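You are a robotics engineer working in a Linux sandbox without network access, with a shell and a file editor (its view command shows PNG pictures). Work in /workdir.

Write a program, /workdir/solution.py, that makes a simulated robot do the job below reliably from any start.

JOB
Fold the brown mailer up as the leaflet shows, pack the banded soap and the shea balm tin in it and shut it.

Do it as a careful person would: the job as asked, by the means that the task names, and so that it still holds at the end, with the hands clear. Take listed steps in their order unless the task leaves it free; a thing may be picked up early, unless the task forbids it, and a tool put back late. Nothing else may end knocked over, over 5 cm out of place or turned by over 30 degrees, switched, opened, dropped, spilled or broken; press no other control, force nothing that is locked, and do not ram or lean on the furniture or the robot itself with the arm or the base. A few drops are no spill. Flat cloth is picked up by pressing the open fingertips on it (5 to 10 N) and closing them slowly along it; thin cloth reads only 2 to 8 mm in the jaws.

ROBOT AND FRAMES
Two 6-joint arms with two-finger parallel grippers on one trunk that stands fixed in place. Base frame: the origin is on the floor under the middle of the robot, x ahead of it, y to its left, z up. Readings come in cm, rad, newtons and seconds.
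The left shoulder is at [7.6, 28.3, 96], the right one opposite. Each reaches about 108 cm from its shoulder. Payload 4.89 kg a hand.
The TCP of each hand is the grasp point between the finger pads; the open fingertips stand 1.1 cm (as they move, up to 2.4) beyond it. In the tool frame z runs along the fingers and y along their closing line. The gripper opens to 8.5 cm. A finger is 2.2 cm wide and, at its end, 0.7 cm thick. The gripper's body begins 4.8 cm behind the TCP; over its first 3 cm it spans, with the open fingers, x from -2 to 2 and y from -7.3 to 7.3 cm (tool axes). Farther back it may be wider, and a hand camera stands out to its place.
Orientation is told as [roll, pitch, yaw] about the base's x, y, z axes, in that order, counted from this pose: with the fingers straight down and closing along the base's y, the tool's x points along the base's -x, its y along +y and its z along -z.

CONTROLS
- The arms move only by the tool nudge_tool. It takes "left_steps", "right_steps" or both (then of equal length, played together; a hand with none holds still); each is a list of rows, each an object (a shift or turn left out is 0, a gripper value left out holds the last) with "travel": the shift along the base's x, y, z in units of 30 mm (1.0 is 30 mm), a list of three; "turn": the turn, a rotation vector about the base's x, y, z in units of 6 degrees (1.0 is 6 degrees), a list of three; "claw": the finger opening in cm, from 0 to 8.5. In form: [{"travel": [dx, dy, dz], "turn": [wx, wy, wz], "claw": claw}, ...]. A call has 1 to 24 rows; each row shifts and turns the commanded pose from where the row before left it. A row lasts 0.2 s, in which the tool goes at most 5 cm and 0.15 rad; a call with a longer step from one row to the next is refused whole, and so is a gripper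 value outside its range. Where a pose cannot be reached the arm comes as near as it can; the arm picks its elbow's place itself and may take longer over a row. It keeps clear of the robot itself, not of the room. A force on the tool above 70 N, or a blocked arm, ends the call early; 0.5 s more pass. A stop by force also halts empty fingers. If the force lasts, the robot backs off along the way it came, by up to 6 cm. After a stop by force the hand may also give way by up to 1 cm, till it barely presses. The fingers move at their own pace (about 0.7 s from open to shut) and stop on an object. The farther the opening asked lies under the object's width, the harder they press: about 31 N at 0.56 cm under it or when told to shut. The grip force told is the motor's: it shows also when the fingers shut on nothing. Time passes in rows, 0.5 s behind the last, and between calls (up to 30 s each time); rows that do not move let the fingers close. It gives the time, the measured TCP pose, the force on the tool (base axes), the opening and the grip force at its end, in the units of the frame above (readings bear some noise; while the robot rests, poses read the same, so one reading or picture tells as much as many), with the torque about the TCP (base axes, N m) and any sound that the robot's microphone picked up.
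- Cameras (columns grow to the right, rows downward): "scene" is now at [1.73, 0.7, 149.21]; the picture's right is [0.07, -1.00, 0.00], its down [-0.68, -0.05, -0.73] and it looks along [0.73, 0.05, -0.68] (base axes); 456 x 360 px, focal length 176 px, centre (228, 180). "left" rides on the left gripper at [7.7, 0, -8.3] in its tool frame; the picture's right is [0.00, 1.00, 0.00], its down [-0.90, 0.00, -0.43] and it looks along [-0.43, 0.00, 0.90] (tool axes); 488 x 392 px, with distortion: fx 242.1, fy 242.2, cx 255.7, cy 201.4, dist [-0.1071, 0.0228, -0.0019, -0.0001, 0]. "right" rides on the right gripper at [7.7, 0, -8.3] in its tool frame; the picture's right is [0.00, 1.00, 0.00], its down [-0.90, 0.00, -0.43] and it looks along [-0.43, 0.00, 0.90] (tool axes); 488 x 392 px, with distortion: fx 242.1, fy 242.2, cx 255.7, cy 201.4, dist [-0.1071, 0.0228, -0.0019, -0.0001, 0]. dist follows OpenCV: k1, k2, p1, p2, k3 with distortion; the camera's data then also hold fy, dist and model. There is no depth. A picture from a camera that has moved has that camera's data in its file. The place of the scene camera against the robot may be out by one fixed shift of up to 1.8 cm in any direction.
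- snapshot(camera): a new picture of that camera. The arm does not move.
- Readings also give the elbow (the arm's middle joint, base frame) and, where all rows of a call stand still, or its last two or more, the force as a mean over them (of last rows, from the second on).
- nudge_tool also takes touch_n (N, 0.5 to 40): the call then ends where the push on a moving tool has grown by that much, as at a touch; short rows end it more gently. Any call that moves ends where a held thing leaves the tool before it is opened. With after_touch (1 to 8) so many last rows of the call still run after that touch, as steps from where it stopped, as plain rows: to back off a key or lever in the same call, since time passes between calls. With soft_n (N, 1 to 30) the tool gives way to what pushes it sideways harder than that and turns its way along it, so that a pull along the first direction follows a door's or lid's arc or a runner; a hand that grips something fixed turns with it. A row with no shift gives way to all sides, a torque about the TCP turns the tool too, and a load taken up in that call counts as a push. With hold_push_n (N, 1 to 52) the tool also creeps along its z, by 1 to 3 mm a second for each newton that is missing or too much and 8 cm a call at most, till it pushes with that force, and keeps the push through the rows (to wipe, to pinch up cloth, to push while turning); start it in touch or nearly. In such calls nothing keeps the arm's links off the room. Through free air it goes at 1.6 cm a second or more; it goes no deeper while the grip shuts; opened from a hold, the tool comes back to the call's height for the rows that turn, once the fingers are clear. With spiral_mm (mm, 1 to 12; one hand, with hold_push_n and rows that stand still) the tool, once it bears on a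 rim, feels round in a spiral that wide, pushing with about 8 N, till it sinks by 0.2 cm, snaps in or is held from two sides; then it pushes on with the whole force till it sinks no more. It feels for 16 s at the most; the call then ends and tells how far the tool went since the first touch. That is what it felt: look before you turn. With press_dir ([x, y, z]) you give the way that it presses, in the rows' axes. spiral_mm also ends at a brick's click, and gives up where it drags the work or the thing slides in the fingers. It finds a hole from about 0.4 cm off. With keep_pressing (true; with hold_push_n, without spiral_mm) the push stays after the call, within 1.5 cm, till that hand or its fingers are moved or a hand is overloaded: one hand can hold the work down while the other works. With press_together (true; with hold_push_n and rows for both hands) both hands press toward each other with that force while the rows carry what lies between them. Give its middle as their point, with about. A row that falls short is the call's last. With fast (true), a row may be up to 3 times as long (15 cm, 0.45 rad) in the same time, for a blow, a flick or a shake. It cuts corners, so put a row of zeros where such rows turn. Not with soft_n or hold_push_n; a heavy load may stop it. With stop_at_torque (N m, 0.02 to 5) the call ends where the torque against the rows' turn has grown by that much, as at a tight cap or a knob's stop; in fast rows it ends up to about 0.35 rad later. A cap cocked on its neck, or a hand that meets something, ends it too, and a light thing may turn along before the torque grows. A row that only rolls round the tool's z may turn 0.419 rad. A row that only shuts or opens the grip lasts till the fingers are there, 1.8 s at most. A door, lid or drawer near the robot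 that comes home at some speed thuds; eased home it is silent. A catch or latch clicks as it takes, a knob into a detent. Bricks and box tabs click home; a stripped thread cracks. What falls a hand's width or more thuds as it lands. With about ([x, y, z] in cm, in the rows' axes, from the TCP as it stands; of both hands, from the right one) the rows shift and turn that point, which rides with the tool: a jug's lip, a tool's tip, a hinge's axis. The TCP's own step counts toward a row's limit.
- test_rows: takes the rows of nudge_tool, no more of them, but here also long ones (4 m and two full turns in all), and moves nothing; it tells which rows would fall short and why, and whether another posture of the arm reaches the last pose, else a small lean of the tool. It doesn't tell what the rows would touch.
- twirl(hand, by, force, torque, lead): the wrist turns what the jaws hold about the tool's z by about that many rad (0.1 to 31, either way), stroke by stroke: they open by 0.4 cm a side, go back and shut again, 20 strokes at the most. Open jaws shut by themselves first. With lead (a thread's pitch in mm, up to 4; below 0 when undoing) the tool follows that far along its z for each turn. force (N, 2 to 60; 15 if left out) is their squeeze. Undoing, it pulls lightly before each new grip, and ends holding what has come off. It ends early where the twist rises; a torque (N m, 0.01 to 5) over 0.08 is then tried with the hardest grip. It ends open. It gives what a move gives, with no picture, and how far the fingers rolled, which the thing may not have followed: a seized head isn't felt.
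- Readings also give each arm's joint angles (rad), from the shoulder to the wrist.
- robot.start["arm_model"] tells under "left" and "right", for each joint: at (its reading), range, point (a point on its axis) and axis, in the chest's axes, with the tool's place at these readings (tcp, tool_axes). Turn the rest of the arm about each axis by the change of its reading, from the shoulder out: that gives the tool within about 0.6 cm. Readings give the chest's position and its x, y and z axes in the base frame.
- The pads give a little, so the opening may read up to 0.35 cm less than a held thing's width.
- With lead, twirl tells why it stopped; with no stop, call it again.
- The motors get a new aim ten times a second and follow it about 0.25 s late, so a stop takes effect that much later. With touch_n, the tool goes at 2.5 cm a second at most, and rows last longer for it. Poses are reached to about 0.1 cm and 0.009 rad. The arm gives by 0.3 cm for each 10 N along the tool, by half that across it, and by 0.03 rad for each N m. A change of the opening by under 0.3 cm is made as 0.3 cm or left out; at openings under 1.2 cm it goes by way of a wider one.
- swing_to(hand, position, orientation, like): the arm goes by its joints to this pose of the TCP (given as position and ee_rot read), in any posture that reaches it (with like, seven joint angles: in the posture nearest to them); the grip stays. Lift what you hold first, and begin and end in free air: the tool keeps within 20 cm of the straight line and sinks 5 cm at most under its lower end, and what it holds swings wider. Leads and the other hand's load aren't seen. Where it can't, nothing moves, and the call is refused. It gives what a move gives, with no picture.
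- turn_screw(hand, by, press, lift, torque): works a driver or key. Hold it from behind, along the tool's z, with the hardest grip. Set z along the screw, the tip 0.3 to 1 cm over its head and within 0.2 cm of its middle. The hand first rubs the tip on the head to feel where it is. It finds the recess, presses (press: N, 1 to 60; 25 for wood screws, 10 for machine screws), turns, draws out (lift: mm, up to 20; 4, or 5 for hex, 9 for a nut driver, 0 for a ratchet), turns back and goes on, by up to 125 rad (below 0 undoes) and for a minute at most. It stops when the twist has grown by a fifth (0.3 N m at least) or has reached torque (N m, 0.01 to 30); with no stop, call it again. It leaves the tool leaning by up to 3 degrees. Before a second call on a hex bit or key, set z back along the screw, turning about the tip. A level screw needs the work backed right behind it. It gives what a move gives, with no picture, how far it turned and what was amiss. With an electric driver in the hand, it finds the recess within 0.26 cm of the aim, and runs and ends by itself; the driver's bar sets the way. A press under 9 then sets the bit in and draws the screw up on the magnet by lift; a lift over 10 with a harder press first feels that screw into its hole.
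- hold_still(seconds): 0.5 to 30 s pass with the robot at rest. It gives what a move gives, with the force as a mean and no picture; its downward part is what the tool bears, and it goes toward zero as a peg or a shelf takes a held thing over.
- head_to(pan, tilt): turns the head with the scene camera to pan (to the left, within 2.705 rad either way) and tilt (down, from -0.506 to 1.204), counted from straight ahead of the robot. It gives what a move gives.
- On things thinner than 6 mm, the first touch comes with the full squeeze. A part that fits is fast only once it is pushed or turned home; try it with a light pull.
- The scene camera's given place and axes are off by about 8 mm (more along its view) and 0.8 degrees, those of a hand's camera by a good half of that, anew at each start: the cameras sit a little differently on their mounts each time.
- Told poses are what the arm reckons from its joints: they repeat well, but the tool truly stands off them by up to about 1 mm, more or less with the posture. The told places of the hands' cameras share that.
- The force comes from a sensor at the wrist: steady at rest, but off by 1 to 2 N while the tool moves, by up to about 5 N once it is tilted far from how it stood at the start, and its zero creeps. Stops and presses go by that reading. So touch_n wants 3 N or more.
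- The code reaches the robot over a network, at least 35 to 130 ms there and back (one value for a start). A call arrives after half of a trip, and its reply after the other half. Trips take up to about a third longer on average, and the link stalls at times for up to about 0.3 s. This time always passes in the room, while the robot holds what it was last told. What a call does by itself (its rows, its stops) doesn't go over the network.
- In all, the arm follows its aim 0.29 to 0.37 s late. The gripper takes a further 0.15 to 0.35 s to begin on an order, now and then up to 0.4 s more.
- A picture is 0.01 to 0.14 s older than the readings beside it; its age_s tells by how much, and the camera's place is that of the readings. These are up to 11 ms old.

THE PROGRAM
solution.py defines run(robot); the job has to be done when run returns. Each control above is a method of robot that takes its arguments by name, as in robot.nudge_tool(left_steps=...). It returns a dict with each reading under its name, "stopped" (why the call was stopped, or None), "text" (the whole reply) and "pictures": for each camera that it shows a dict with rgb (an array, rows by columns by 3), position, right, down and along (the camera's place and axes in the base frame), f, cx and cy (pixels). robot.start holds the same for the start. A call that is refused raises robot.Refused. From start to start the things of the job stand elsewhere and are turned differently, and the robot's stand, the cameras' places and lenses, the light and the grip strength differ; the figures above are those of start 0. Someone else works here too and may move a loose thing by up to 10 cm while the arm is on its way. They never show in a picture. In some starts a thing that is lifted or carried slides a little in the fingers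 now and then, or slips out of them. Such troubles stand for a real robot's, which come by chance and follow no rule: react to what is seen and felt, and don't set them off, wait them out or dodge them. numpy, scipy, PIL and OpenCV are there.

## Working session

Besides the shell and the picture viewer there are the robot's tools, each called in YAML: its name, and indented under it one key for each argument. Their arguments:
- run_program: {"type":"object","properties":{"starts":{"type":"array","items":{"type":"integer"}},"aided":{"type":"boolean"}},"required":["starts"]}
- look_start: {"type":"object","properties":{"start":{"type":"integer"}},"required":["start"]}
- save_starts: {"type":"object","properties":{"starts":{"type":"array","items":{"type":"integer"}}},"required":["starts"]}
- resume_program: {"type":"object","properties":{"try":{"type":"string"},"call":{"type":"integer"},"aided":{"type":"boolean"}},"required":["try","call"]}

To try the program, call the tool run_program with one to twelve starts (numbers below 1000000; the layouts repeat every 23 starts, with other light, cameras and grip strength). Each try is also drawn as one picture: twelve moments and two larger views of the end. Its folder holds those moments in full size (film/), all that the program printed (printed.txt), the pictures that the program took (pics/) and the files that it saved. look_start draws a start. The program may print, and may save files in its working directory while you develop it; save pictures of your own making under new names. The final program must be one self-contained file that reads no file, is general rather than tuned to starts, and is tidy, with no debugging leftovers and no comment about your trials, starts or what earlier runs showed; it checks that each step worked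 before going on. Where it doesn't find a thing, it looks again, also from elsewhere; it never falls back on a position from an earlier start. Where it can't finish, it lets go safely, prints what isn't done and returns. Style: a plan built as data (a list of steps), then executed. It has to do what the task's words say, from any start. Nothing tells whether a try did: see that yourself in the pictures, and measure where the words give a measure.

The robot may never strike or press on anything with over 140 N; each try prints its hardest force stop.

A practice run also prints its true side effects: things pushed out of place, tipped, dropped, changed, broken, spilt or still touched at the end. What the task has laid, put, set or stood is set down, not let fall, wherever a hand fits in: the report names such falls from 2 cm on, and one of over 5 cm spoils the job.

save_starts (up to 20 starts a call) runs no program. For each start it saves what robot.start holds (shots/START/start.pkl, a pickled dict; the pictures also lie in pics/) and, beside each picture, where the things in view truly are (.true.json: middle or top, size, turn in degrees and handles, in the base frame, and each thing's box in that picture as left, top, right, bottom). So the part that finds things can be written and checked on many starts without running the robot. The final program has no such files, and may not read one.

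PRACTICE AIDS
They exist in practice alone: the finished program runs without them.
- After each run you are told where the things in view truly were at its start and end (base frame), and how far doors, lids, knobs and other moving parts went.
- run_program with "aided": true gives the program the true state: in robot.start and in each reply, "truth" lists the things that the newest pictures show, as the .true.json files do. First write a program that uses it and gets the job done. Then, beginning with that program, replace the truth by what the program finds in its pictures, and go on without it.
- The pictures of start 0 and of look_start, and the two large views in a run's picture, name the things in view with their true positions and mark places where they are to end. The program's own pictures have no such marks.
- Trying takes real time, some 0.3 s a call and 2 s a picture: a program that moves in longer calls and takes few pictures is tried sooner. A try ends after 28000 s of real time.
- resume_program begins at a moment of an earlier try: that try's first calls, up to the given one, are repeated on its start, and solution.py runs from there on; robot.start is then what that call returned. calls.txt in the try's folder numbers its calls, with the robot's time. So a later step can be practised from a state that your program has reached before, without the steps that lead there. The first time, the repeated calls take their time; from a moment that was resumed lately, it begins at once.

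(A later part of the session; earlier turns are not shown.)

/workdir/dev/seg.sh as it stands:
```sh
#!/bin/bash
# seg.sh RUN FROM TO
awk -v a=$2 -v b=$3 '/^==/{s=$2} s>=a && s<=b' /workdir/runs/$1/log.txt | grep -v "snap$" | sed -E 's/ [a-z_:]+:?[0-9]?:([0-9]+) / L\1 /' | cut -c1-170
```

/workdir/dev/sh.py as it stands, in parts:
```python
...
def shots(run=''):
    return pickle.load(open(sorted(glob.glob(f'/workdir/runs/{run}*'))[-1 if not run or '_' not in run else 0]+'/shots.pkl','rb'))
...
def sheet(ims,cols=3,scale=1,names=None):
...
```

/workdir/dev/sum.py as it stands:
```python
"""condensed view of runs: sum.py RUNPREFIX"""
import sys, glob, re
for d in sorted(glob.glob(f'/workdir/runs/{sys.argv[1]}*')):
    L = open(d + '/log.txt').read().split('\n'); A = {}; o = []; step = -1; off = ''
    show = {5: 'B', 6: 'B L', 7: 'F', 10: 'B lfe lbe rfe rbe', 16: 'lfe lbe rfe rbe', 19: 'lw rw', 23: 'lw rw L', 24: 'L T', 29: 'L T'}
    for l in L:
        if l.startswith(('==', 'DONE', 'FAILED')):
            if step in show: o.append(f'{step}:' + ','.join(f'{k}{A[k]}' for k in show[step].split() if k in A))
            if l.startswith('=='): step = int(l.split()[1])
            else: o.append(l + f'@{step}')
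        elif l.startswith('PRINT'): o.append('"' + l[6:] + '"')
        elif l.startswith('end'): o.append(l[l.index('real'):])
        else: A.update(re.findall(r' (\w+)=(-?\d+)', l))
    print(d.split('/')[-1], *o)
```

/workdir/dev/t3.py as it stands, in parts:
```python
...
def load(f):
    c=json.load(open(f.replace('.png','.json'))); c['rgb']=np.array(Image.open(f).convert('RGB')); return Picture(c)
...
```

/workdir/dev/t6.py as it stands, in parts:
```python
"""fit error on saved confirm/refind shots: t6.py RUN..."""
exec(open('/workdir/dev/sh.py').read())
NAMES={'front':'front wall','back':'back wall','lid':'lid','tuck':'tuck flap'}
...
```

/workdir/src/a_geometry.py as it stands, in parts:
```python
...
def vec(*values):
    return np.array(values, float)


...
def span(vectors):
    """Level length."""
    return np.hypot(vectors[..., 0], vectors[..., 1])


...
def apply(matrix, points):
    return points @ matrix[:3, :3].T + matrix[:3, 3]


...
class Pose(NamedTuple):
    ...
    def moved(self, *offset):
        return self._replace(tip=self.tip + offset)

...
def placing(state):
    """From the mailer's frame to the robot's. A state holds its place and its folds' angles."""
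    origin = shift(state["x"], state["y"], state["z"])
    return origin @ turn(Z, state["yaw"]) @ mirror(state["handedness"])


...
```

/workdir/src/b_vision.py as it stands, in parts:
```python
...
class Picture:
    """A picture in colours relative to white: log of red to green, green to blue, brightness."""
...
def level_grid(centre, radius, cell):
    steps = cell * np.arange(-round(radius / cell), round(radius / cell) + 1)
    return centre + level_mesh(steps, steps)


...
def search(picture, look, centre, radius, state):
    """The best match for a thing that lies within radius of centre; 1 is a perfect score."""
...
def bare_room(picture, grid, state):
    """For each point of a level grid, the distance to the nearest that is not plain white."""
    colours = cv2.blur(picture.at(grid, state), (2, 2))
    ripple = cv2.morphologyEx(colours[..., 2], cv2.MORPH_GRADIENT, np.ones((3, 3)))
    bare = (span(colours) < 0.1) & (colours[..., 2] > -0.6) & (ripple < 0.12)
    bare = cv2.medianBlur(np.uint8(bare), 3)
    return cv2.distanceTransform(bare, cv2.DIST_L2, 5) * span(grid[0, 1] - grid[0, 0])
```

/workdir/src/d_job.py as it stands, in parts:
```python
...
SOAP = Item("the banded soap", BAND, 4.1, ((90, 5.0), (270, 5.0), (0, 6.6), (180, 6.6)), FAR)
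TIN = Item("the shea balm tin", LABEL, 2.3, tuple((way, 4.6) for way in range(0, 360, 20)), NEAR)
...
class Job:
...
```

run_program:
  starts: [4,12,21,16,13]
  aided: true

```text
start 4: the program ran to its end; ended at 108 s after 60 calls; force stops 0; side effects: none; picture: runs/050_start4/film.png
truly, at the start (base frame, cm): brown mailer middle [79.2, 14.1, 74.2], turned -37.0 degrees; banded soap middle [94.1, 7.8, 75.3], turned -30.0 degrees; brown mailer inside top [79.5, 14.5, 74.3], turned -37.0 degrees; shea balm tin middle [94.5, 19.7, 75.2], turned -77.0 degrees; brown mailer left inner wall middle [64.8, 25.1, 74.2], turned to -0.0 degrees (shut 90.0, open 0.0); brown mailer left back ear middle [75.5, 26.9, 74.1], turned to 0.0 degrees (shut 90.0, open 0.0); brown mailer left wall top middle [67.3, 23.2, 74.2], turned to -0.0 degrees (shut 90.0, open 0.0); brown mailer left lid wing middle [81.1, 32.8, 74.1], turned to 0.0 degrees (shut 90.0, open 0.0); brown mailer left outer wall middle [69.9, 21.3, 74.2], turned to -0.0 degrees (shut 90.0, open 0.0); gift tray middle [49.5, 60.1, 75.4], turned -45.0 degrees; brown mailer left front ear middle [65.9, 14.4, 74.2], turned to -0.0 degrees (shut 90.0, open 0.0); brown mailer lid middle [88.9, 26.8, 74.1], turned to 0.0 degrees (shut 90.0, open 0.0); brown mailer back wall middle [84.1, 20.6, 74.1], turned to 0.0 degrees (shut 90.0, open 0.0); brown mailer front wall middle [74.3, 7.8, 74.2], turned to -0.0 degrees (shut 90.0, open 0.0); brown mailer tuck flap middle [93.4, 32.8, 74.1], turned to -0.0 degrees (shut 90.0, open 0.0); brown mailer right front ear middle [83.0, 1.3, 74.2], turned to -0.0 degrees (shut 90.0, open 0.0)
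truly, at the end (base frame, cm): brown mailer middle [79.2, 14.1, 74.2], turned -37.0 degrees; banded soap middle [94.1, 7.8, 75.3], turned -30.0 degrees; brown mailer inside top [79.5, 14.5, 74.3], turned -37.0 degrees; shea balm tin middle [94.6, 19.8, 75.2], turned -76.0 degrees; brown mailer right lid wing middle [96.7, 20.9, 74.1], turned to -0.0 degrees (shut 90.0, open 0.0); brown mailer right back ear middle [92.5, 13.9, 74.1], turned to -0.0 degrees (shut 90.0, open 0.0); brown mailer lid middle [88.9, 26.8, 74.1], turned to 0.0 degrees (shut 90.0, open 0.0); brown mailer back wall middle [84.1, 20.6, 74.1], turned to -0.0 degrees (shut 90.0, open 0.0); brown mailer tuck flap middle [93.4, 32.8, 74.1], turned to -0.0 degrees (shut 90.0, open 0.0); brown mailer right outer wall middle [88.6, 7.0, 74.1], turned to -0.0 degrees (shut 90.0, open 0.0); brown mailer right inner wall middle [93.6, 3.1, 74.1], turned to 0.0 degrees (shut 90.0, open 0.0); brown mailer left lid wing middle [81.1, 32.8, 74.1], turned to 0.0 degrees (shut 90.0, open 0.0); brown mailer left back ear middle [75.5, 26.9, 74.1], turned to 0.0 degrees (shut 90.0, open 0.0); brown mailer right front ear middle [83.0, 1.3, 74.1], turned to 0.0 degrees (shut 90.0, open 0.0); brown mailer front wall middle [74.3, 7.8, 74.1], turned to -0.0 degrees (shut 90.0, open 0.0); brown mailer left outer wall middle [69.9, 21.3, 74.2], turned to -0.0 degrees (shut 90.0, open 0.0)
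truly, parts that move: brown mailer left inner wall turns from 90 (shut) to 0 (open) degrees: -0 at the start, -0 to -0 on the way, -0 at the end; brown mailer left back ear turns from 90 (shut) to 0 (open) degrees: 0 at the start, 0 to 0 on the way, 0 at the end; brown mailer left wall top turns from 90 (shut) to 0 (open) degrees: -0 at the start, -0 to -0 on the way, -0 at the end; brown mailer left lid wing turns from 90 (shut) to 0 (open) degrees: 0 at the start, 0 to 0 on the way, 0 at the end; brown mailer left outer wall turns from 90 (shut) to 0 (open) degrees: -0 at the start, -0 to -0 on the way, -0 at the end; brown mailer left front ear turns from 90 (shut) to 0 (open) degrees: -0 at the start, -0 to -0 on the way, -0 at the end; brown mailer lid turns from 90 (shut) to 0 (open) degrees: 0 at the start, 0 to 0 on the way, 0 at the end; brown mailer back wall turns from 90 (shut) to 0 (open) degrees: 0 at the start, 0 to 0 on the way, -0 at the end
clear the tin away: the shea balm tin is gripped askew
clear the tin away: the shea balm tin is gripped askew
clear the tin away: the shea balm tin is gripped askew
clear the tin away: the shea balm tin is gripped askew

start 12: the program ran to its end; ended at 222 s after 86 calls; force stops 0; side effects: none; picture: runs/050_start12/film.png
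truly, at the start (base frame, cm): brown mailer middle [58.5, -33.5, 74.1], turned -58.0 degrees; banded soap middle [47.9, -63.0, 75.0], turned 23.0 degrees; brown mailer inside top [58.8, -33.3, 74.3], turned -58.0 degrees; shea balm tin middle [72.7, -57.0, 74.9], turned 132.0 degrees; brown mailer left inner wall middle [48.9, -18.2, 74.1], turned to -0.0 degrees (shut 90.0, open 0.0); brown mailer left back ear middle [59.5, -20.2, 74.1], turned to 0.0 degrees (shut 90.0, open 0.0); brown mailer left wall top middle [50.5, -20.8, 74.1], turned to -0.0 degrees (shut 90.0, open 0.0); brown mailer left lid wing middle [66.8, -16.8, 74.1], turned to 0.0 degrees (shut 90.0, open 0.0); brown mailer left outer wall middle [52.2, -23.6, 74.1], turned to -0.0 degrees (shut 90.0, open 0.0); gift tray middle [62.5, 7.5, 75.4], turned -90.0 degrees; brown mailer front wall middle [51.6, -37.8, 74.1], turned to 0.0 degrees (shut 90.0, open 0.0); brown mailer right front ear middle [57.4, -46.8, 74.1], turned to -0.0 degrees (shut 90.0, open 0.0); brown mailer left front ear middle [46.1, -28.6, 74.1], turned to -0.0 degrees (shut 90.0, open 0.0); brown mailer back wall middle [65.3, -29.3, 74.1], turned to -0.0 degrees (shut 90.0, open 0.0); brown mailer lid middle [72.0, -25.1, 74.1], turned to -0.0 degrees (shut 90.0, open 0.0); brown mailer right outer wall middle [64.7, -43.5, 74.1], turned to -0.0 degrees (shut 90.0, open 0.0)
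truly, at the end (base frame, cm): brown mailer middle [53.8, -35.9, 74.1], turned -111.0 degrees; banded soap middle [62.3, -61.6, 75.0], turned 33.0 degrees; brown mailer inside top [54.2, -36.1, 74.3], turned -111.0 degrees; shea balm tin middle [72.7, -57.0, 74.9], turned 132.0 degrees; brown mailer tuck flap middle [57.8, -37.4, 92.4], turned to 13.1 degrees (shut 90.0, open 0.0); brown mailer left front ear middle [50.2, -23.1, 74.2], turned to 0.9 degrees (shut 90.0, open 0.0); brown mailer right lid wing middle [55.1, -46.9, 85.0], turned to 0.8 degrees (shut 90.0, open 0.0); brown mailer front wall middle [46.3, -33.1, 74.2], turned to 0.7 degrees (shut 90.0, open 0.0); brown mailer left lid wing middle [62.0, -28.5, 85.0], turned to 0.3 degrees (shut 90.0, open 0.0); brown mailer lid middle [58.5, -37.7, 84.9], turned to 2.1 degrees (shut 90.0, open 0.0); brown mailer left outer wall middle [57.9, -24.9, 74.2], turned to 0.1 degrees (shut 90.0, open 0.0); brown mailer left wall top middle [59.1, -21.9, 74.2], turned to 0.1 degrees (shut 90.0, open 0.0); brown mailer left inner wall middle [60.2, -18.9, 74.2], turned to 0.0 degrees (shut 90.0, open 0.0); brown mailer right front ear middle [42.6, -43.2, 74.2], turned to 0.1 degrees (shut 90.0, open 0.0); brown mailer left back ear middle [63.6, -28.6, 76.9], turned to -38.0 degrees (shut 90.0, open 0.0); brown mailer right outer wall middle [49.7, -46.9, 74.2], turned to 0.1 degrees (shut 90.0, open 0.0)
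truly, parts that move: brown mailer left inner wall turns from 90 (shut) to 0 (open) degrees: -0 at the start, -0 to -0 on the way, 0 at the end; brown mailer left back ear turns from 90 (shut) to 0 (open) degrees: 0 at the start, -75.9 to 0.4 on the way, -38 at the end; brown mailer left wall top turns from 90 (shut) to 0 (open) degrees: -0 at the start, -0 to 0.1 on the way, 0.1 at the end; brown mailer left lid wing turns from 90 (shut) to 0 (open) degrees: 0 at the start, 0 to 0.3 on the way, 0.3 at the end; brown mailer left outer wall turns from 90 (shut) to 0 (open) degrees: -0 at the start, -0.1 to 0.4 on the way, 0.1 at the end; brown mailer front wall turns from 90 (shut) to 0 (open) degrees: 0 at the start, -3.2 to 1.4 on the way, 0.7 at the end; brown mailer right front ear turns from 90 (shut) to 0 (open) degrees: -0 at the start, -0 to 0.1 on the way, 0.1 at the end; brown mailer left front ear turns from 90 (shut) to 0 (open) degrees: -0 at the start, -0 to 1.1 on the way, 0.9 at the end
raise the front wall: the mailer does not look as it should
raise the front wall: the mailer does not look as it should

start 21: the program ran to its end; ended at 634 s after 258 calls; force stops 1, the hardest at 70 N; side effects: none; picture: runs/050_start21/film.png
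truly, at the start (base frame, cm): brown mailer middle [57.0, -3.4, 74.2], turned -93.0 degrees; banded soap middle [69.3, -40.2, 75.0], turned 84.0 degrees; brown mailer inside top [57.4, -3.4, 74.3], turned -93.0 degrees; shea balm tin middle [63.4, -27.9, 74.9], turned 72.0 degrees; brown mailer left outer wall middle [57.5, 8.3, 74.2], turned to -0.0 degrees (shut 90.0, open 0.0); brown mailer left wall top middle [57.7, 11.5, 74.2], turned to -0.0 degrees (shut 90.0, open 0.0); brown mailer left front ear middle [49.6, 7.7, 74.2], turned to -0.0 degrees (shut 90.0, open 0.0); brown mailer right inner wall middle [56.2, -21.5, 74.2], turned to -0.0 degrees (shut 90.0, open 0.0); brown mailer left back ear middle [65.4, 7.0, 74.2], turned to -0.0 degrees (shut 90.0, open 0.0); brown mailer left inner wall middle [57.8, 14.7, 74.2], turned to -0.0 degrees (shut 90.0, open 0.0); brown mailer front wall middle [49.0, -3.1, 74.2], turned to -0.0 degrees (shut 90.0, open 0.0); brown mailer back wall middle [65.1, -3.8, 74.2], turned to -0.0 degrees (shut 90.0, open 0.0); brown mailer right wall top middle [56.3, -18.4, 74.2], turned to -0.0 degrees (shut 90.0, open 0.0); brown mailer left lid wing middle [73.4, 5.7, 74.2], turned to -0.0 degrees (shut 90.0, open 0.0); brown mailer right outer wall middle [56.5, -15.2, 74.2], turned to -0.0 degrees (shut 90.0, open 0.0); brown mailer lid middle [72.9, -4.1, 74.2], turned to 0.0 degrees (shut 90.0, open 0.0)
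truly, at the end (base frame, cm): brown mailer middle [47.1, -28.7, 74.1], turned -87.0 degrees; banded soap middle [47.5, -24.7, 75.3], turned -177.0 degrees; brown mailer inside top [47.5, -28.6, 74.3], turned -87.0 degrees; shea balm tin middle [47.9, -31.7, 75.2], turned 74.0 degrees; brown mailer tuck flap middle [50.4, -28.5, 91.2], turned to 61.1 degrees (shut 90.0, open 0.0); brown mailer left lid wing middle [50.0, -20.9, 85.0], turned to 91.9 degrees (shut 90.0, open 0.0); brown mailer left wall top middle [46.8, -20.1, 80.0], turned to 89.9 degrees (shut 90.0, open 0.0); brown mailer lid middle [52.4, -28.4, 84.9], turned to -2.0 degrees (shut 90.0, open 0.0); brown mailer right lid wing middle [50.7, -36.1, 85.0], turned to 93.5 degrees (shut 90.0, open 0.0); brown mailer left outer wall middle [46.7, -19.8, 77.1], turned to 89.5 degrees (shut 90.0, open 0.0); brown mailer left inner wall middle [46.8, -20.5, 77.1], turned to 89.3 degrees (shut 90.0, open 0.0); brown mailer right wall top middle [47.5, -37.2, 79.9], turned to 92.9 degrees (shut 90.0, open 0.0); brown mailer front wall middle [42.0, -28.9, 77.0], turned to 89.9 degrees (shut 90.0, open 0.0); brown mailer back wall middle [52.3, -28.4, 77.1], turned to 90.3 degrees (shut 90.0, open 0.0); brown mailer right inner wall middle [47.5, -36.8, 77.1], turned to 86.3 degrees (shut 90.0, open 0.0); brown mailer right outer wall middle [47.5, -37.5, 77.1], turned to 89.5 degrees (shut 90.0, open 0.0)
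truly, parts that move: brown mailer left outer wall turns from 90 (shut) to 0 (open) degrees: -0 at the start, -0 to 90.5 on the way, 89.5 at the end; brown mailer left wall top turns from 90 (shut) to 0 (open) degrees: -0 at the start, -0 to 98.7 on the way, 89.9 at the end; brown mailer left front ear turns from 90 (shut) to 0 (open) degrees: -0 at the start, -16.7 to 155.7 on the way, 89.4 at the end; brown mailer right inner wall turns from 90 (shut) to 0 (open) degrees: -0 at the start, -0 to 108.2 on the way, 86.3 at the end; brown mailer left back ear turns from 90 (shut) to 0 (open) degrees: -0 at the start, -78.1 to 160.9 on the way, 89.4 at the end; brown mailer left inner wall turns from 90 (shut) to 0 (open) degrees: -0 at the start, -0 to 108.8 on the way, 89.3 at the end; brown mailer front wall turns from 90 (shut) to 0 (open) degrees: -0 at the start, -4.9 to 142.5 on the way, 89.9 at the end; brown mailer back wall turns from 90 (shut) to 0 (open) degrees: -0 at the start, -5.8 to 160.9 on the way, 90.3 at the end
slide the mailer to the table's edge: stopped in row 24 (right hand): the force on the tool passed its limit at 70 N (the readings are from after the stop); the commanded pose is now the measured one
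shut the lid: the fingers do not bear on the mailer
shut the lid: the tuck flap did not bend
shut the lid: the fingers do not bear on the mailer

start 16: the program ran to its end; ended at 543 s after 220 calls; force stops 0; side effects: none; picture: runs/050_start16/film.png
truly, at the start (base frame, cm): brown mailer middle [76.3, 15.2, 74.1], turned -76.0 degrees; banded soap middle [98.1, -1.4, 75.0], turned 28.0 degrees; brown mailer inside top [76.7, 15.3, 74.3], turned -76.0 degrees; shea balm tin middle [107.2, 11.9, 74.9], turned 140.0 degrees; brown mailer left inner wall middle [71.9, 32.7, 74.1], turned to -0.0 degrees (shut 90.0, open 0.0); gift tray middle [53.0, 49.5, 75.4], turned -45.0 degrees; brown mailer left wall top middle [72.6, 29.7, 74.1], turned to -0.0 degrees (shut 90.0, open 0.0); brown mailer left front ear middle [66.0, 23.6, 74.1], turned to -0.0 degrees (shut 90.0, open 0.0); brown mailer left outer wall middle [73.4, 26.6, 74.1], turned to -0.0 degrees (shut 90.0, open 0.0); brown mailer right front ear middle [71.3, 2.8, 74.1], turned to -0.0 degrees (shut 90.0, open 0.0); brown mailer left back ear middle [81.3, 27.5, 74.1], turned to 0.0 degrees (shut 90.0, open 0.0); brown mailer front wall middle [68.5, 13.2, 74.1], turned to 0.0 degrees (shut 90.0, open 0.0); brown mailer right inner wall middle [80.8, -2.4, 74.1], turned to -0.0 degrees (shut 90.0, open 0.0); brown mailer right wall top middle [80.0, 0.6, 74.1], turned to -0.0 degrees (shut 90.0, open 0.0); brown mailer left lid wing middle [89.4, 28.6, 74.1], turned to 0.0 degrees (shut 90.0, open 0.0); brown mailer right outer wall middle [79.2, 3.8, 74.1], turned to -0.0 degrees (shut 90.0, open 0.0)
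truly, at the end (base frame, cm): brown mailer right wall top middle [76.1, 7.7, 80.0], turned to 89.2 degrees (shut 90.0, open 0.0); brown mailer right outer wall middle [76.2, 7.3, 77.1], turned to 89.5 degrees (shut 90.0, open 0.0); brown mailer right lid wing middle [75.9, 8.6, 77.7], turned to 92.6 degrees (shut 90.0, open 0.0); brown mailer right inner wall middle [76.0, 8.0, 77.1], turned to 90.1 degrees (shut 90.0, open 0.0); brown mailer lid middle [74.0, 15.9, 79.8], turned to 90.4 degrees (shut 90.0, open 0.0); brown mailer tuck flap middle [69.2, 14.7, 77.2], turned to 89.1 degrees (shut 90.0, open 0.0); brown mailer front wall middle [68.9, 14.6, 77.0], turned to 89.4 degrees (shut 90.0, open 0.0); brown mailer left wall top middle [71.8, 24.1, 79.9], turned to 92.7 degrees (shut 90.0, open 0.0); brown mailer back wall middle [78.9, 17.2, 77.1], turned to 90.8 degrees (shut 90.0, open 0.0); brown mailer left lid wing middle [72.1, 23.1, 77.7], turned to 96.7 degrees (shut 90.0, open 0.0); brown mailer left outer wall middle [71.7, 24.5, 77.1], turned to 89.5 degrees (shut 90.0, open 0.0); brown mailer left inner wall middle [71.8, 23.8, 77.1], turned to 86.6 degrees (shut 90.0, open 0.0); gift tray middle [53.0, 49.5, 75.4], turned -45.0 degrees
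truly, parts that move: brown mailer left inner wall turns from 90 (shut) to 0 (open) degrees: -0 at the start, -0 to 107.9 on the way, 86.6 at the end; brown mailer left wall top turns from 90 (shut) to 0 (open) degrees: -0 at the start, -0 to 98.8 on the way, 92.7 at the end; brown mailer left front ear turns from 90 (shut) to 0 (open) degrees: -0 at the start, -13.1 to 158.8 on the way, 89.4 at the end; brown mailer left outer wall turns from 90 (shut) to 0 (open) degrees: -0 at the start, -0.1 to 90.5 on the way, 89.5 at the end; brown mailer right front ear turns from 90 (shut) to 0 (open) degrees: -0 at the start, -13.1 to 160.2 on the way, 89.4 at the end; brown mailer left back ear turns from 90 (shut) to 0 (open) degrees: 0 at the start, -76.5 to 155.7 on the way, 89.4 at the end; brown mailer front wall turns from 90 (shut) to 0 (open) degrees: 0 at the start, -4.2 to 141.1 on the way, 89.4 at the end; brown mailer right inner wall turns from 90 (shut) to 0 (open) degrees: -0 at the start, -0 to 108.6 on the way, 90.1 at the end

start 13: the program ran to its end; ended at 189 s after 98 calls; force stops 0; side effects: none; picture: runs/050_start13/film.png
truly, at the start (base frame, cm): brown mailer middle [72.2, 18.9, 74.2], turned -21.0 degrees; banded soap middle [95.1, -6.5, 75.0], turned -119.0 degrees; brown mailer inside top [72.4, 19.3, 74.3], turned -21.0 degrees; shea balm tin middle [102.7, 16.1, 74.9], turned -137.0 degrees; brown mailer left lid wing middle [68.9, 37.4, 74.2], turned to -0.0 degrees (shut 90.0, open 0.0); brown mailer left back ear middle [65.1, 30.2, 74.2], turned to -0.0 degrees (shut 90.0, open 0.0); brown mailer lid middle [78.0, 33.8, 74.2], turned to 0.0 degrees (shut 90.0, open 0.0); brown mailer tuck flap middle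 [80.7, 40.8, 74.1], turned to 0.0 degrees (shut 90.0, open 0.0); gift tray middle [53.0, 49.5, 75.4], turned -45.0 degrees; brown mailer back wall middle [75.2, 26.5, 74.2], turned to -0.0 degrees (shut 90.0, open 0.0); brown mailer left outer wall middle [61.3, 23.2, 74.2], turned to -0.0 degrees (shut 90.0, open 0.0); brown mailer left wall top middle [58.3, 24.4, 74.2], turned to -0.0 degrees (shut 90.0, open 0.0); brown mailer left inner wall middle [55.3, 25.5, 74.2], turned to -0.0 degrees (shut 90.0, open 0.0); brown mailer right lid wing middle [87.2, 30.3, 74.2], turned to -0.0 degrees (shut 90.0, open 0.0); mailer leaflet middle [100.1, 46.6, 87.3], turned -43.0 degrees; brown mailer right back ear middle [85.1, 22.4, 74.2], turned to -0.0 degrees (shut 90.0, open 0.0)
truly, at the end (base frame, cm): brown mailer middle [72.6, 19.5, 74.2], turned -23.0 degrees; banded soap middle [92.4, 24.1, 75.0], turned -107.0 degrees; brown mailer inside top [72.8, 19.9, 74.3], turned -23.0 degrees; shea balm tin middle [84.5, 2.4, 74.9], turned -148.0 degrees
truly, parts that move: brown mailer left lid wing turns from 90 (shut) to 0 (open) degrees: -0 at the start, -0 to -0 on the way, 0 at the end; brown mailer left back ear turns from 90 (shut) to 0 (open) degrees: -0 at the start, -0 to -0 on the way, 0 at the end; brown mailer lid turns from 90 (shut) to 0 (open) degrees: 0 at the start, 0 to 0 on the way, 0 at the end; brown mailer tuck flap turns from 90 (shut) to 0 (open) degrees: 0 at the start, 0 to 0 on the way, 0 at the end; brown mailer back wall turns from 90 (shut) to 0 (open) degrees: -0 at the start, -0 to -0 on the way, -0 at the end; brown mailer left outer wall turns from 90 (shut) to 0 (open) degrees: -0 at the start, -0 to -0 on the way, -0 at the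 end; brown mailer left wall top turns from 90 (shut) to 0 (open) degrees: -0 at the start, -0 to -0 on the way, 0 at the end; brown mailer left inner wall turns from 90 (shut) to 0 (open) degrees: -0 at the start, -0 to -0 on the way, 0 at the end
clear the tin away: the shea balm tin is not in the fingers
slide the mailer to the table's edge: the mailer's way is blocked
slide the mailer to the table's edge: the mailer's way is blocked
slide the mailer to the table's edge: there is no free spot on the table
slide the mailer to the table's edge: there is no free spot on the table
```

```bash
cd /workdir && python3 dev/sum.py 050
```

```text
050_start12 5:B45 6:B97,L-1 "raise the front wall: the mailer does not look as it should" "raise the front wall: the mailer does not look as it should" 7:F1 FAILED@7 real 450 s
050_start13 "clear the tin away: the shea balm tin is not in the fingers" "slide the mailer to the table's edge: the mailer's way is blocked" "slide the mailer to the table's edge: the mailer's way is blocked" "slide the mailer to the table's edge: there is no free spot on the table" "slide the mailer to the table's edge: there is no free spot on the table" FAILED@4 real 323 s
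050_start16 5:B61 6:B96,L-8 7:F75 10:B89,lfe93,lbe91,rfe-1,rbe-44 16:lfe89,lbe91,rfe93,rbe91 19:lw8,rw93 23:lw97,rw93,L-8 24:L-26,T60 29:L90,T90 DONE@29 real 1216 s
050_start21 "slide the mailer to the table's edge: stopped in row 24 (right hand): the force on the tool passed its limit at 70 N (the readings are from after the stop); the commanded pose is now the measured one" 5:B63 6:B97,L-8 7:F76 10:B87,lfe-3,lbe-45,rfe93,rbe89 16:lfe91,lbe94,rfe89,rbe90 19:lw92,rw4 23:lw92,rw94,L-10 24:L-25,T61 "shut the lid: the fingers do not bear on the mailer" "shut the lid: the tuck flap did not bend" "shut the lid: the fingers do not bear on the mailer" 29:L-2,T61 FAILED@29 real 1380 s
050_start4 "clear the tin away: the shea balm tin is gripped askew" "clear the tin away: the shea balm tin is gripped askew" "clear the tin away: the shea balm tin is gripped askew" "clear the tin away: the shea balm tin is gripped askew" FAILED@2 real 203 s
```

```bash
cd /workdir; python3 - <<'EOF'
exec(open('dev/sh.py').read())
ims=[];nm=[]
for r in ('050_start4','050_start13','050_start16','050_start21','050_start12','048_start7'):
    t=r
    for s in shots(r):
        if not s['who'][0].startswith('pick_up'): continue
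        p=Picture(s['shot']); best=None
        for it,n in ((TIN,'shea balm tin'),(SOAP,'banded soap')):
            if n in s['truth']:
                c=vec(*s['truth'][n]['centre'][:2],74); d=np.linalg.norm(apply(p.told,vec(0,3.4,11))-c)
                if best is None or d<best[0]: best=(d,it,c)
        _,it,c=best; f=search(p,it.look,c,5,s['state']); t+=' %s %.2f/%.2f'%(it.name[-4:],f.score,span(f.place-c))
        if f.score<0.62 and len(ims)<4 and r not in nm: ims.append(s['shot']['rgb'][::-1,::-1]); nm.append(r)
    print(t)
sheet(ims,4,.7,nm)
EOF
dev/seg.sh 050_start12 5 7 | cut -c1-140 | head -24; dev/seg.sh 050_start21 4 4 | grep -B2 -A1 "stopped in" | head -4; dev/seg.sh 050_start21 29 29 | head -20
```

```text
050_start4  tin 0.00/1.22  tin 0.00/5.83  tin 0.00/6.22  tin 0.00/0.72
050_start13  tin 0.88/0.20 soap 0.73/0.63 soap 0.84/0.20  tin 0.89/0.20
050_start16  tin 0.87/0.00 soap 0.85/0.00 soap 0.86/0.00  tin 0.82/0.00
050_start21  tin 0.86/0.00 soap 0.80/0.00 soap 0.77/0.00  tin 0.89/0.00
050_start12 soap 0.84/0.28
048_start7  tin 0.63/0.45 soap 0.77/0.00
== 5 raise the back wall (call 46)
#47 L1207 N(-15.0 16.4 13.6) w7.48 F(5.3 -9.5 10.1) OFF(-0.1 -0.1 y1 t0)
#48 L1207 N(-14.0 16.3 4.6) w7.48 F(2.3 -9.4 1.7)
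#49 L1209 F(2.2 -9.4 -0.0) f[1 -3 3] OFF(-0.6 -0.7 y3 t27)
#50 L1210 N(-9.1 16.4 4.6) w7.48 f[-1 -3 2] OFF(-0.3 -0.7 y4 t26) F=-2 B=-3 L=-2
#51 L1211 N(-9.0 16.3 4.6) w0.36 f[0 -6 6] OFF(-0.3 -0.7 y3 t20) B=-6 L=-9 rw=49
#52 L1212 N(-9.0 16.4 1.4) w0.28 F(2.3 -9.5 2.5) OFF(0.3 -0.6 y-0 t0) F=-1 B=0 L=0 rw=39
#53 L1116 F(2.6 -4.0 1.7)
#54 L1117 F(2.7 -4.1 1.2) f[4 -3 23] the left forearm leant on something, up to 12 N
#55 L1215 N(-9.3 -2.0 8.9) w1.00 n[4 -3 29] f[1 -4 23] F=1 B=98 L=56 rw=-15 the left forearm leant on something, up to 11 N
#56 L1216 N(-9.4 7.5 11.2) w0.32 n[0 8 10] f[2 -5 24] B=62 L=15 rw=23
#57 L1218 N(-9.5 7.5 11.2) w4.00 f[2 -5 24] B=55 L=23 rw=6
#58 L1219 N(-15.7 5.1 13.5) w4.00 f[3 -5 24] B=45 rw=3
== 6 crease the back wall (call 58)
#59 L1231 N(-16.6 9.9 10.2) f[1 -4 23]
#60 L1231 N(-4.1 12.2 3.6) f[2 -4 24] the left forearm leant on something, up to 9 N
#61 L1232 N(-4.1 0.9 1.8) n[1 0 28] f[2 -2 23] B=156 L=-13 lbe=-55 rbe=-55 the left forearm leant on something, up to 12 N
#62 L1233 n[1 0 25] f[3 -3 23] B=160 L=-20 lbe=-76 rbe=-76 the left forearm leant on something, up to 9 N
#63 L1234 N(-16.1 10.6 9.7) f[2 -1 22] B=97 L=-1 lbe=-43 rbe=-43 the left forearm leant on something, up to 23 N
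#64 L1236 N(-21.9 -1.8 16.1) F(14.6 -7.0 5.9) the left forearm leant on something, up to 19 N
#65 L693 N(-10.7 -2.6 31.3)
== 7 raise the front wall (call 66)
#67 L1116 N(-3.0 2.4 1.5) OFF(1.6 6.1 y8 t0) B=90 L=2 rbe=-34 rw=1
#68 L1117 N(-3.0 2.5 0.6) n[1 -2 29]
#58 L1100 N(2.5 6.0 5.8) OFF(-11.6 -1.0 y-4 t0)
#59 L693 N(0.0 2.6 36.4)
#61 L1100 N(-10.3 5.9 0.0) n[-1 -1 3] OFF(4.1 -0.4 y1 t0) stopped in row 24 (right hand): the force on the tool passed its limit at 70 N (the readings are from after the 
PRINT slide the mailer to the table's edge: stopped in row 24 (right hand): the force on the tool passed its limit at 70 N (the readings are from after the stop); the com
== 29 shut the lid (call 233)
#234 L1367 N(-3.0 1.9 23.9) w8.48
#235 L1116 F(8.8 -1.0 7.0)
#236 L1117 F(8.9 -1.0 5.1) OFF(-0.6 0.0 y0 t0) soap(3.2 0.3 1.3 y91 t0) tin(-3.7 0.3 1.2 y161 t0)
PRINT shut the lid: the fingers do not bear on the mailer
#237 L1431 F(8.8 -1.0 5.2) w2.00 OFF(-1.4 0.1 y1 t0) soap(2.4 0.3 1.3 y91 t0) tin(-4.5 0.4 1.2 y162 t0)
#238 L1433 F(12.3 -1.1 15.1) w2.00
#239 L693 N(0.3 2.3 31.5)
#241 L1367 N(-3.0 1.9 24.0) w8.52 OFF(-0.1 0.1 y0 t0)
#242 L1116 F(8.9 -1.0 7.0)
#243 L1117 F(8.8 -1.0 5.9) f[1 -1 14]
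#244 L1369 N(0.0 6.4 13.2) w8.52 f[1 -1 14]
#245 L1370 N(0.0 -4.1 11.4) w8.56 n[-0 2 4] OFF(-0.7 -4.6 y0 t0) soap(3.2 -4.2 1.3 y90 t0) tin(-3.8 -4.2 1.2 y161 t0) B=91 L=4 T=63
#246 L1371 N(0.0 -2.8 11.1) w6.80 n[-1 2 3] OFF(-0.6 -6.1 y0 t0) soap(3.3 -5.6 1.3 y90 t0) tin(-3.7 -5.5 1.2 y161 t0) L=-12 T=76
#247 L1372 N(0.0 -1.8 10.3) w6.16 n[1 -1 6] L=-2 T=95
PRINT shut the lid: the tuck flap did not bend
#248 L1431 n[-3 -0 6] F(8.9 -1.0 5.1) w2.04 lt=90 li=89
#249 L1433 n[-2 -0 6] F(12.3 -1.1 15.0) w2.00
#250 L1431 N(-0.1 -2.0 11.0) w8.16 T=90
#251 L1433 N(0.0 -4.0 21.4) w8.16 T=61
```

View /workdir/v/a.png

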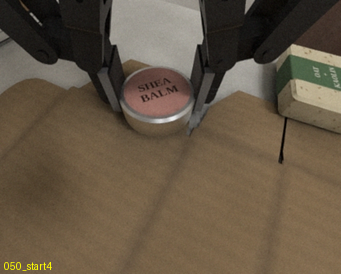

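```bash
cd /workdir && cat > dev/split.py <<'EOF'

_mv = Job.move
def _split(job, side, way, **k):
    if sys._getframe(1).f_code.co_name == 'shut_lid' and len(way) == 13:
        for p in [way[0], way[0].moved(0, -1.4, 0)] + way[1:]: _mv(job, side, [p], **k)
        raise SystemExit
    else: return _mv(job, side, way, **k)
Job.move = _split
EOF
python3 - <<'EOF'
exec(open('dev/sh.py').read())
M=pickle.load(open('runs/050_start21/marks.pkl','rb')); d=pickle.loads(M[4])[2]; inv=np.linalg.inv(d['table']); print(d['free_span'], d['work'][:2,3])
for s in shots('050_start21'):
    if s['who'][1].startswith('refind_blank') and s['n']>30: m=s['truth']['brown mailer']; print(s['n'],apply(inv,vec(*m['centre']))[:2],-(m['yaw']+90), apply(inv@placing(s['state']),vec((-14.6,6.8,0),(-10.3,5.9,0)))[:,:2].ravel())
print(13)
M=pickle.load(open('runs/050_start13/marks.pkl','rb')); d=pickle.loads(M[4])[2]; inv=np.linalg.inv(d['table']); print(d['free_span'], d['work'][:2,3])
S=[s for s in shots('050_start13') if s['who'][1].startswith('overview')]
for s in S: print(s['n'],[apply(inv,vec(*s['truth'][k]['centre']))[:2] for k in ('shea balm tin','banded soap') if k in s['truth']])
p=Picture(S[1]['shot']); g=apply(d['table'],level_grid(vec(0,25,0),50,.5)); room=bare_room(p,g,S[1]['state'])
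sheet([S[1]['shot']['rgb'][::-1,::-1],np.uint8(np.clip(room*25,0,255))[::-1],S[-1]['shot']['rgb'][::-1,::-1]],3,.9)
EOF
sed -n 61p runs/050_start21/calls.txt | cut -c1-300
```

```text
(np.float64(-44.5), np.float64(19.0)) [-22.   5.]
44 [ 0.   13.82] 3.0 [-14.89  19.92 -10.56  19.22]
48 [-12.79  11.28] -18.0 [-14.91  19.93 -10.57  19.22]
52 [-10.78   5.19] 8.0 [-24.47  22.27 -20.66  20.09]
56 [-11.09   9.99] 27.0 [-26.15   9.76 -21.76   9.47]
60 [-20.87   3.66] 31.0 [-27.14   9.24 -22.91  10.43]
69 [-16.88   5.17] 32.0 [-36.92   2.01 -32.77   3.43]
73 [-21.47   4.26] 25.0 [-32.83   3.07 -28.71   4.6 ]
77 [-20.17   4.76] 25.0 [-37.56   4.32 -33.28   5.3 ]
13
(np.float64(-22.5), np.float64(40.5)) [4.  8.5]
9 [array([23.88, 30.46]), array([34.02,  8.88])]
16 [array([23.88, 30.46]), array([34.02,  8.88])]
27 [array([18.63, 26.54]), array([34.02,  8.88])]
42 [array([-16.93,  37.08]), array([34.02,  8.88])]
62 [array([-16.93,  37.08]), array([20.49,  8.11])]
77 [array([-16.93,  37.08]), array([10.9 , 29.12])]
94 [array([20.2 ,  7.98]), array([10.9 , 29.12])]
98 [array([20.2 ,  7.98]), array([10.9 , 29.12])]
61 147.2 s nudge_tool
```

View /workdir/v/a.png

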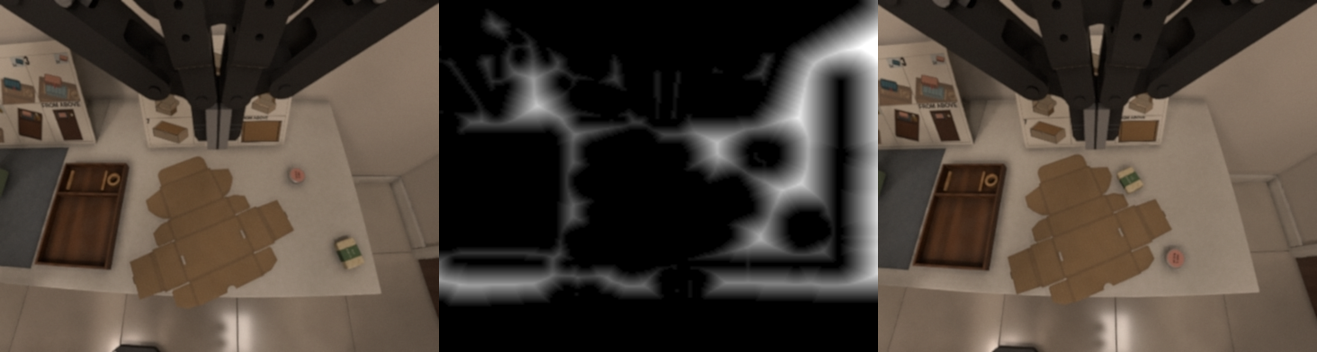

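```bash
cd /workdir && wc -l src/*.py && ls dev bak
```

```text
  220 src/a_geometry.py
  247 src/b_vision.py
  156 src/c_arms.py
  481 src/d_job.py
  277 src/e_folds.py
   78 src/f_plan.py
 1459 total
bak:
src_044

dev:
build.py
col.py
dry.py
dryall.sh
e1.py
e2.py
e3.py
e3_041.py
e4.py
e5.py
ed.py
geo.py
go.sh
hook.py
kin.py
lay.py
lib0.py
lib1.py
lib2.py
log.sh
mock.py
pics.py
rect.py
seg.sh
sh.py
split.py
sum.py
t1.py
t2.py
t3.py
t4.py
t5.py
t6.py
t7.py
vt.py
```

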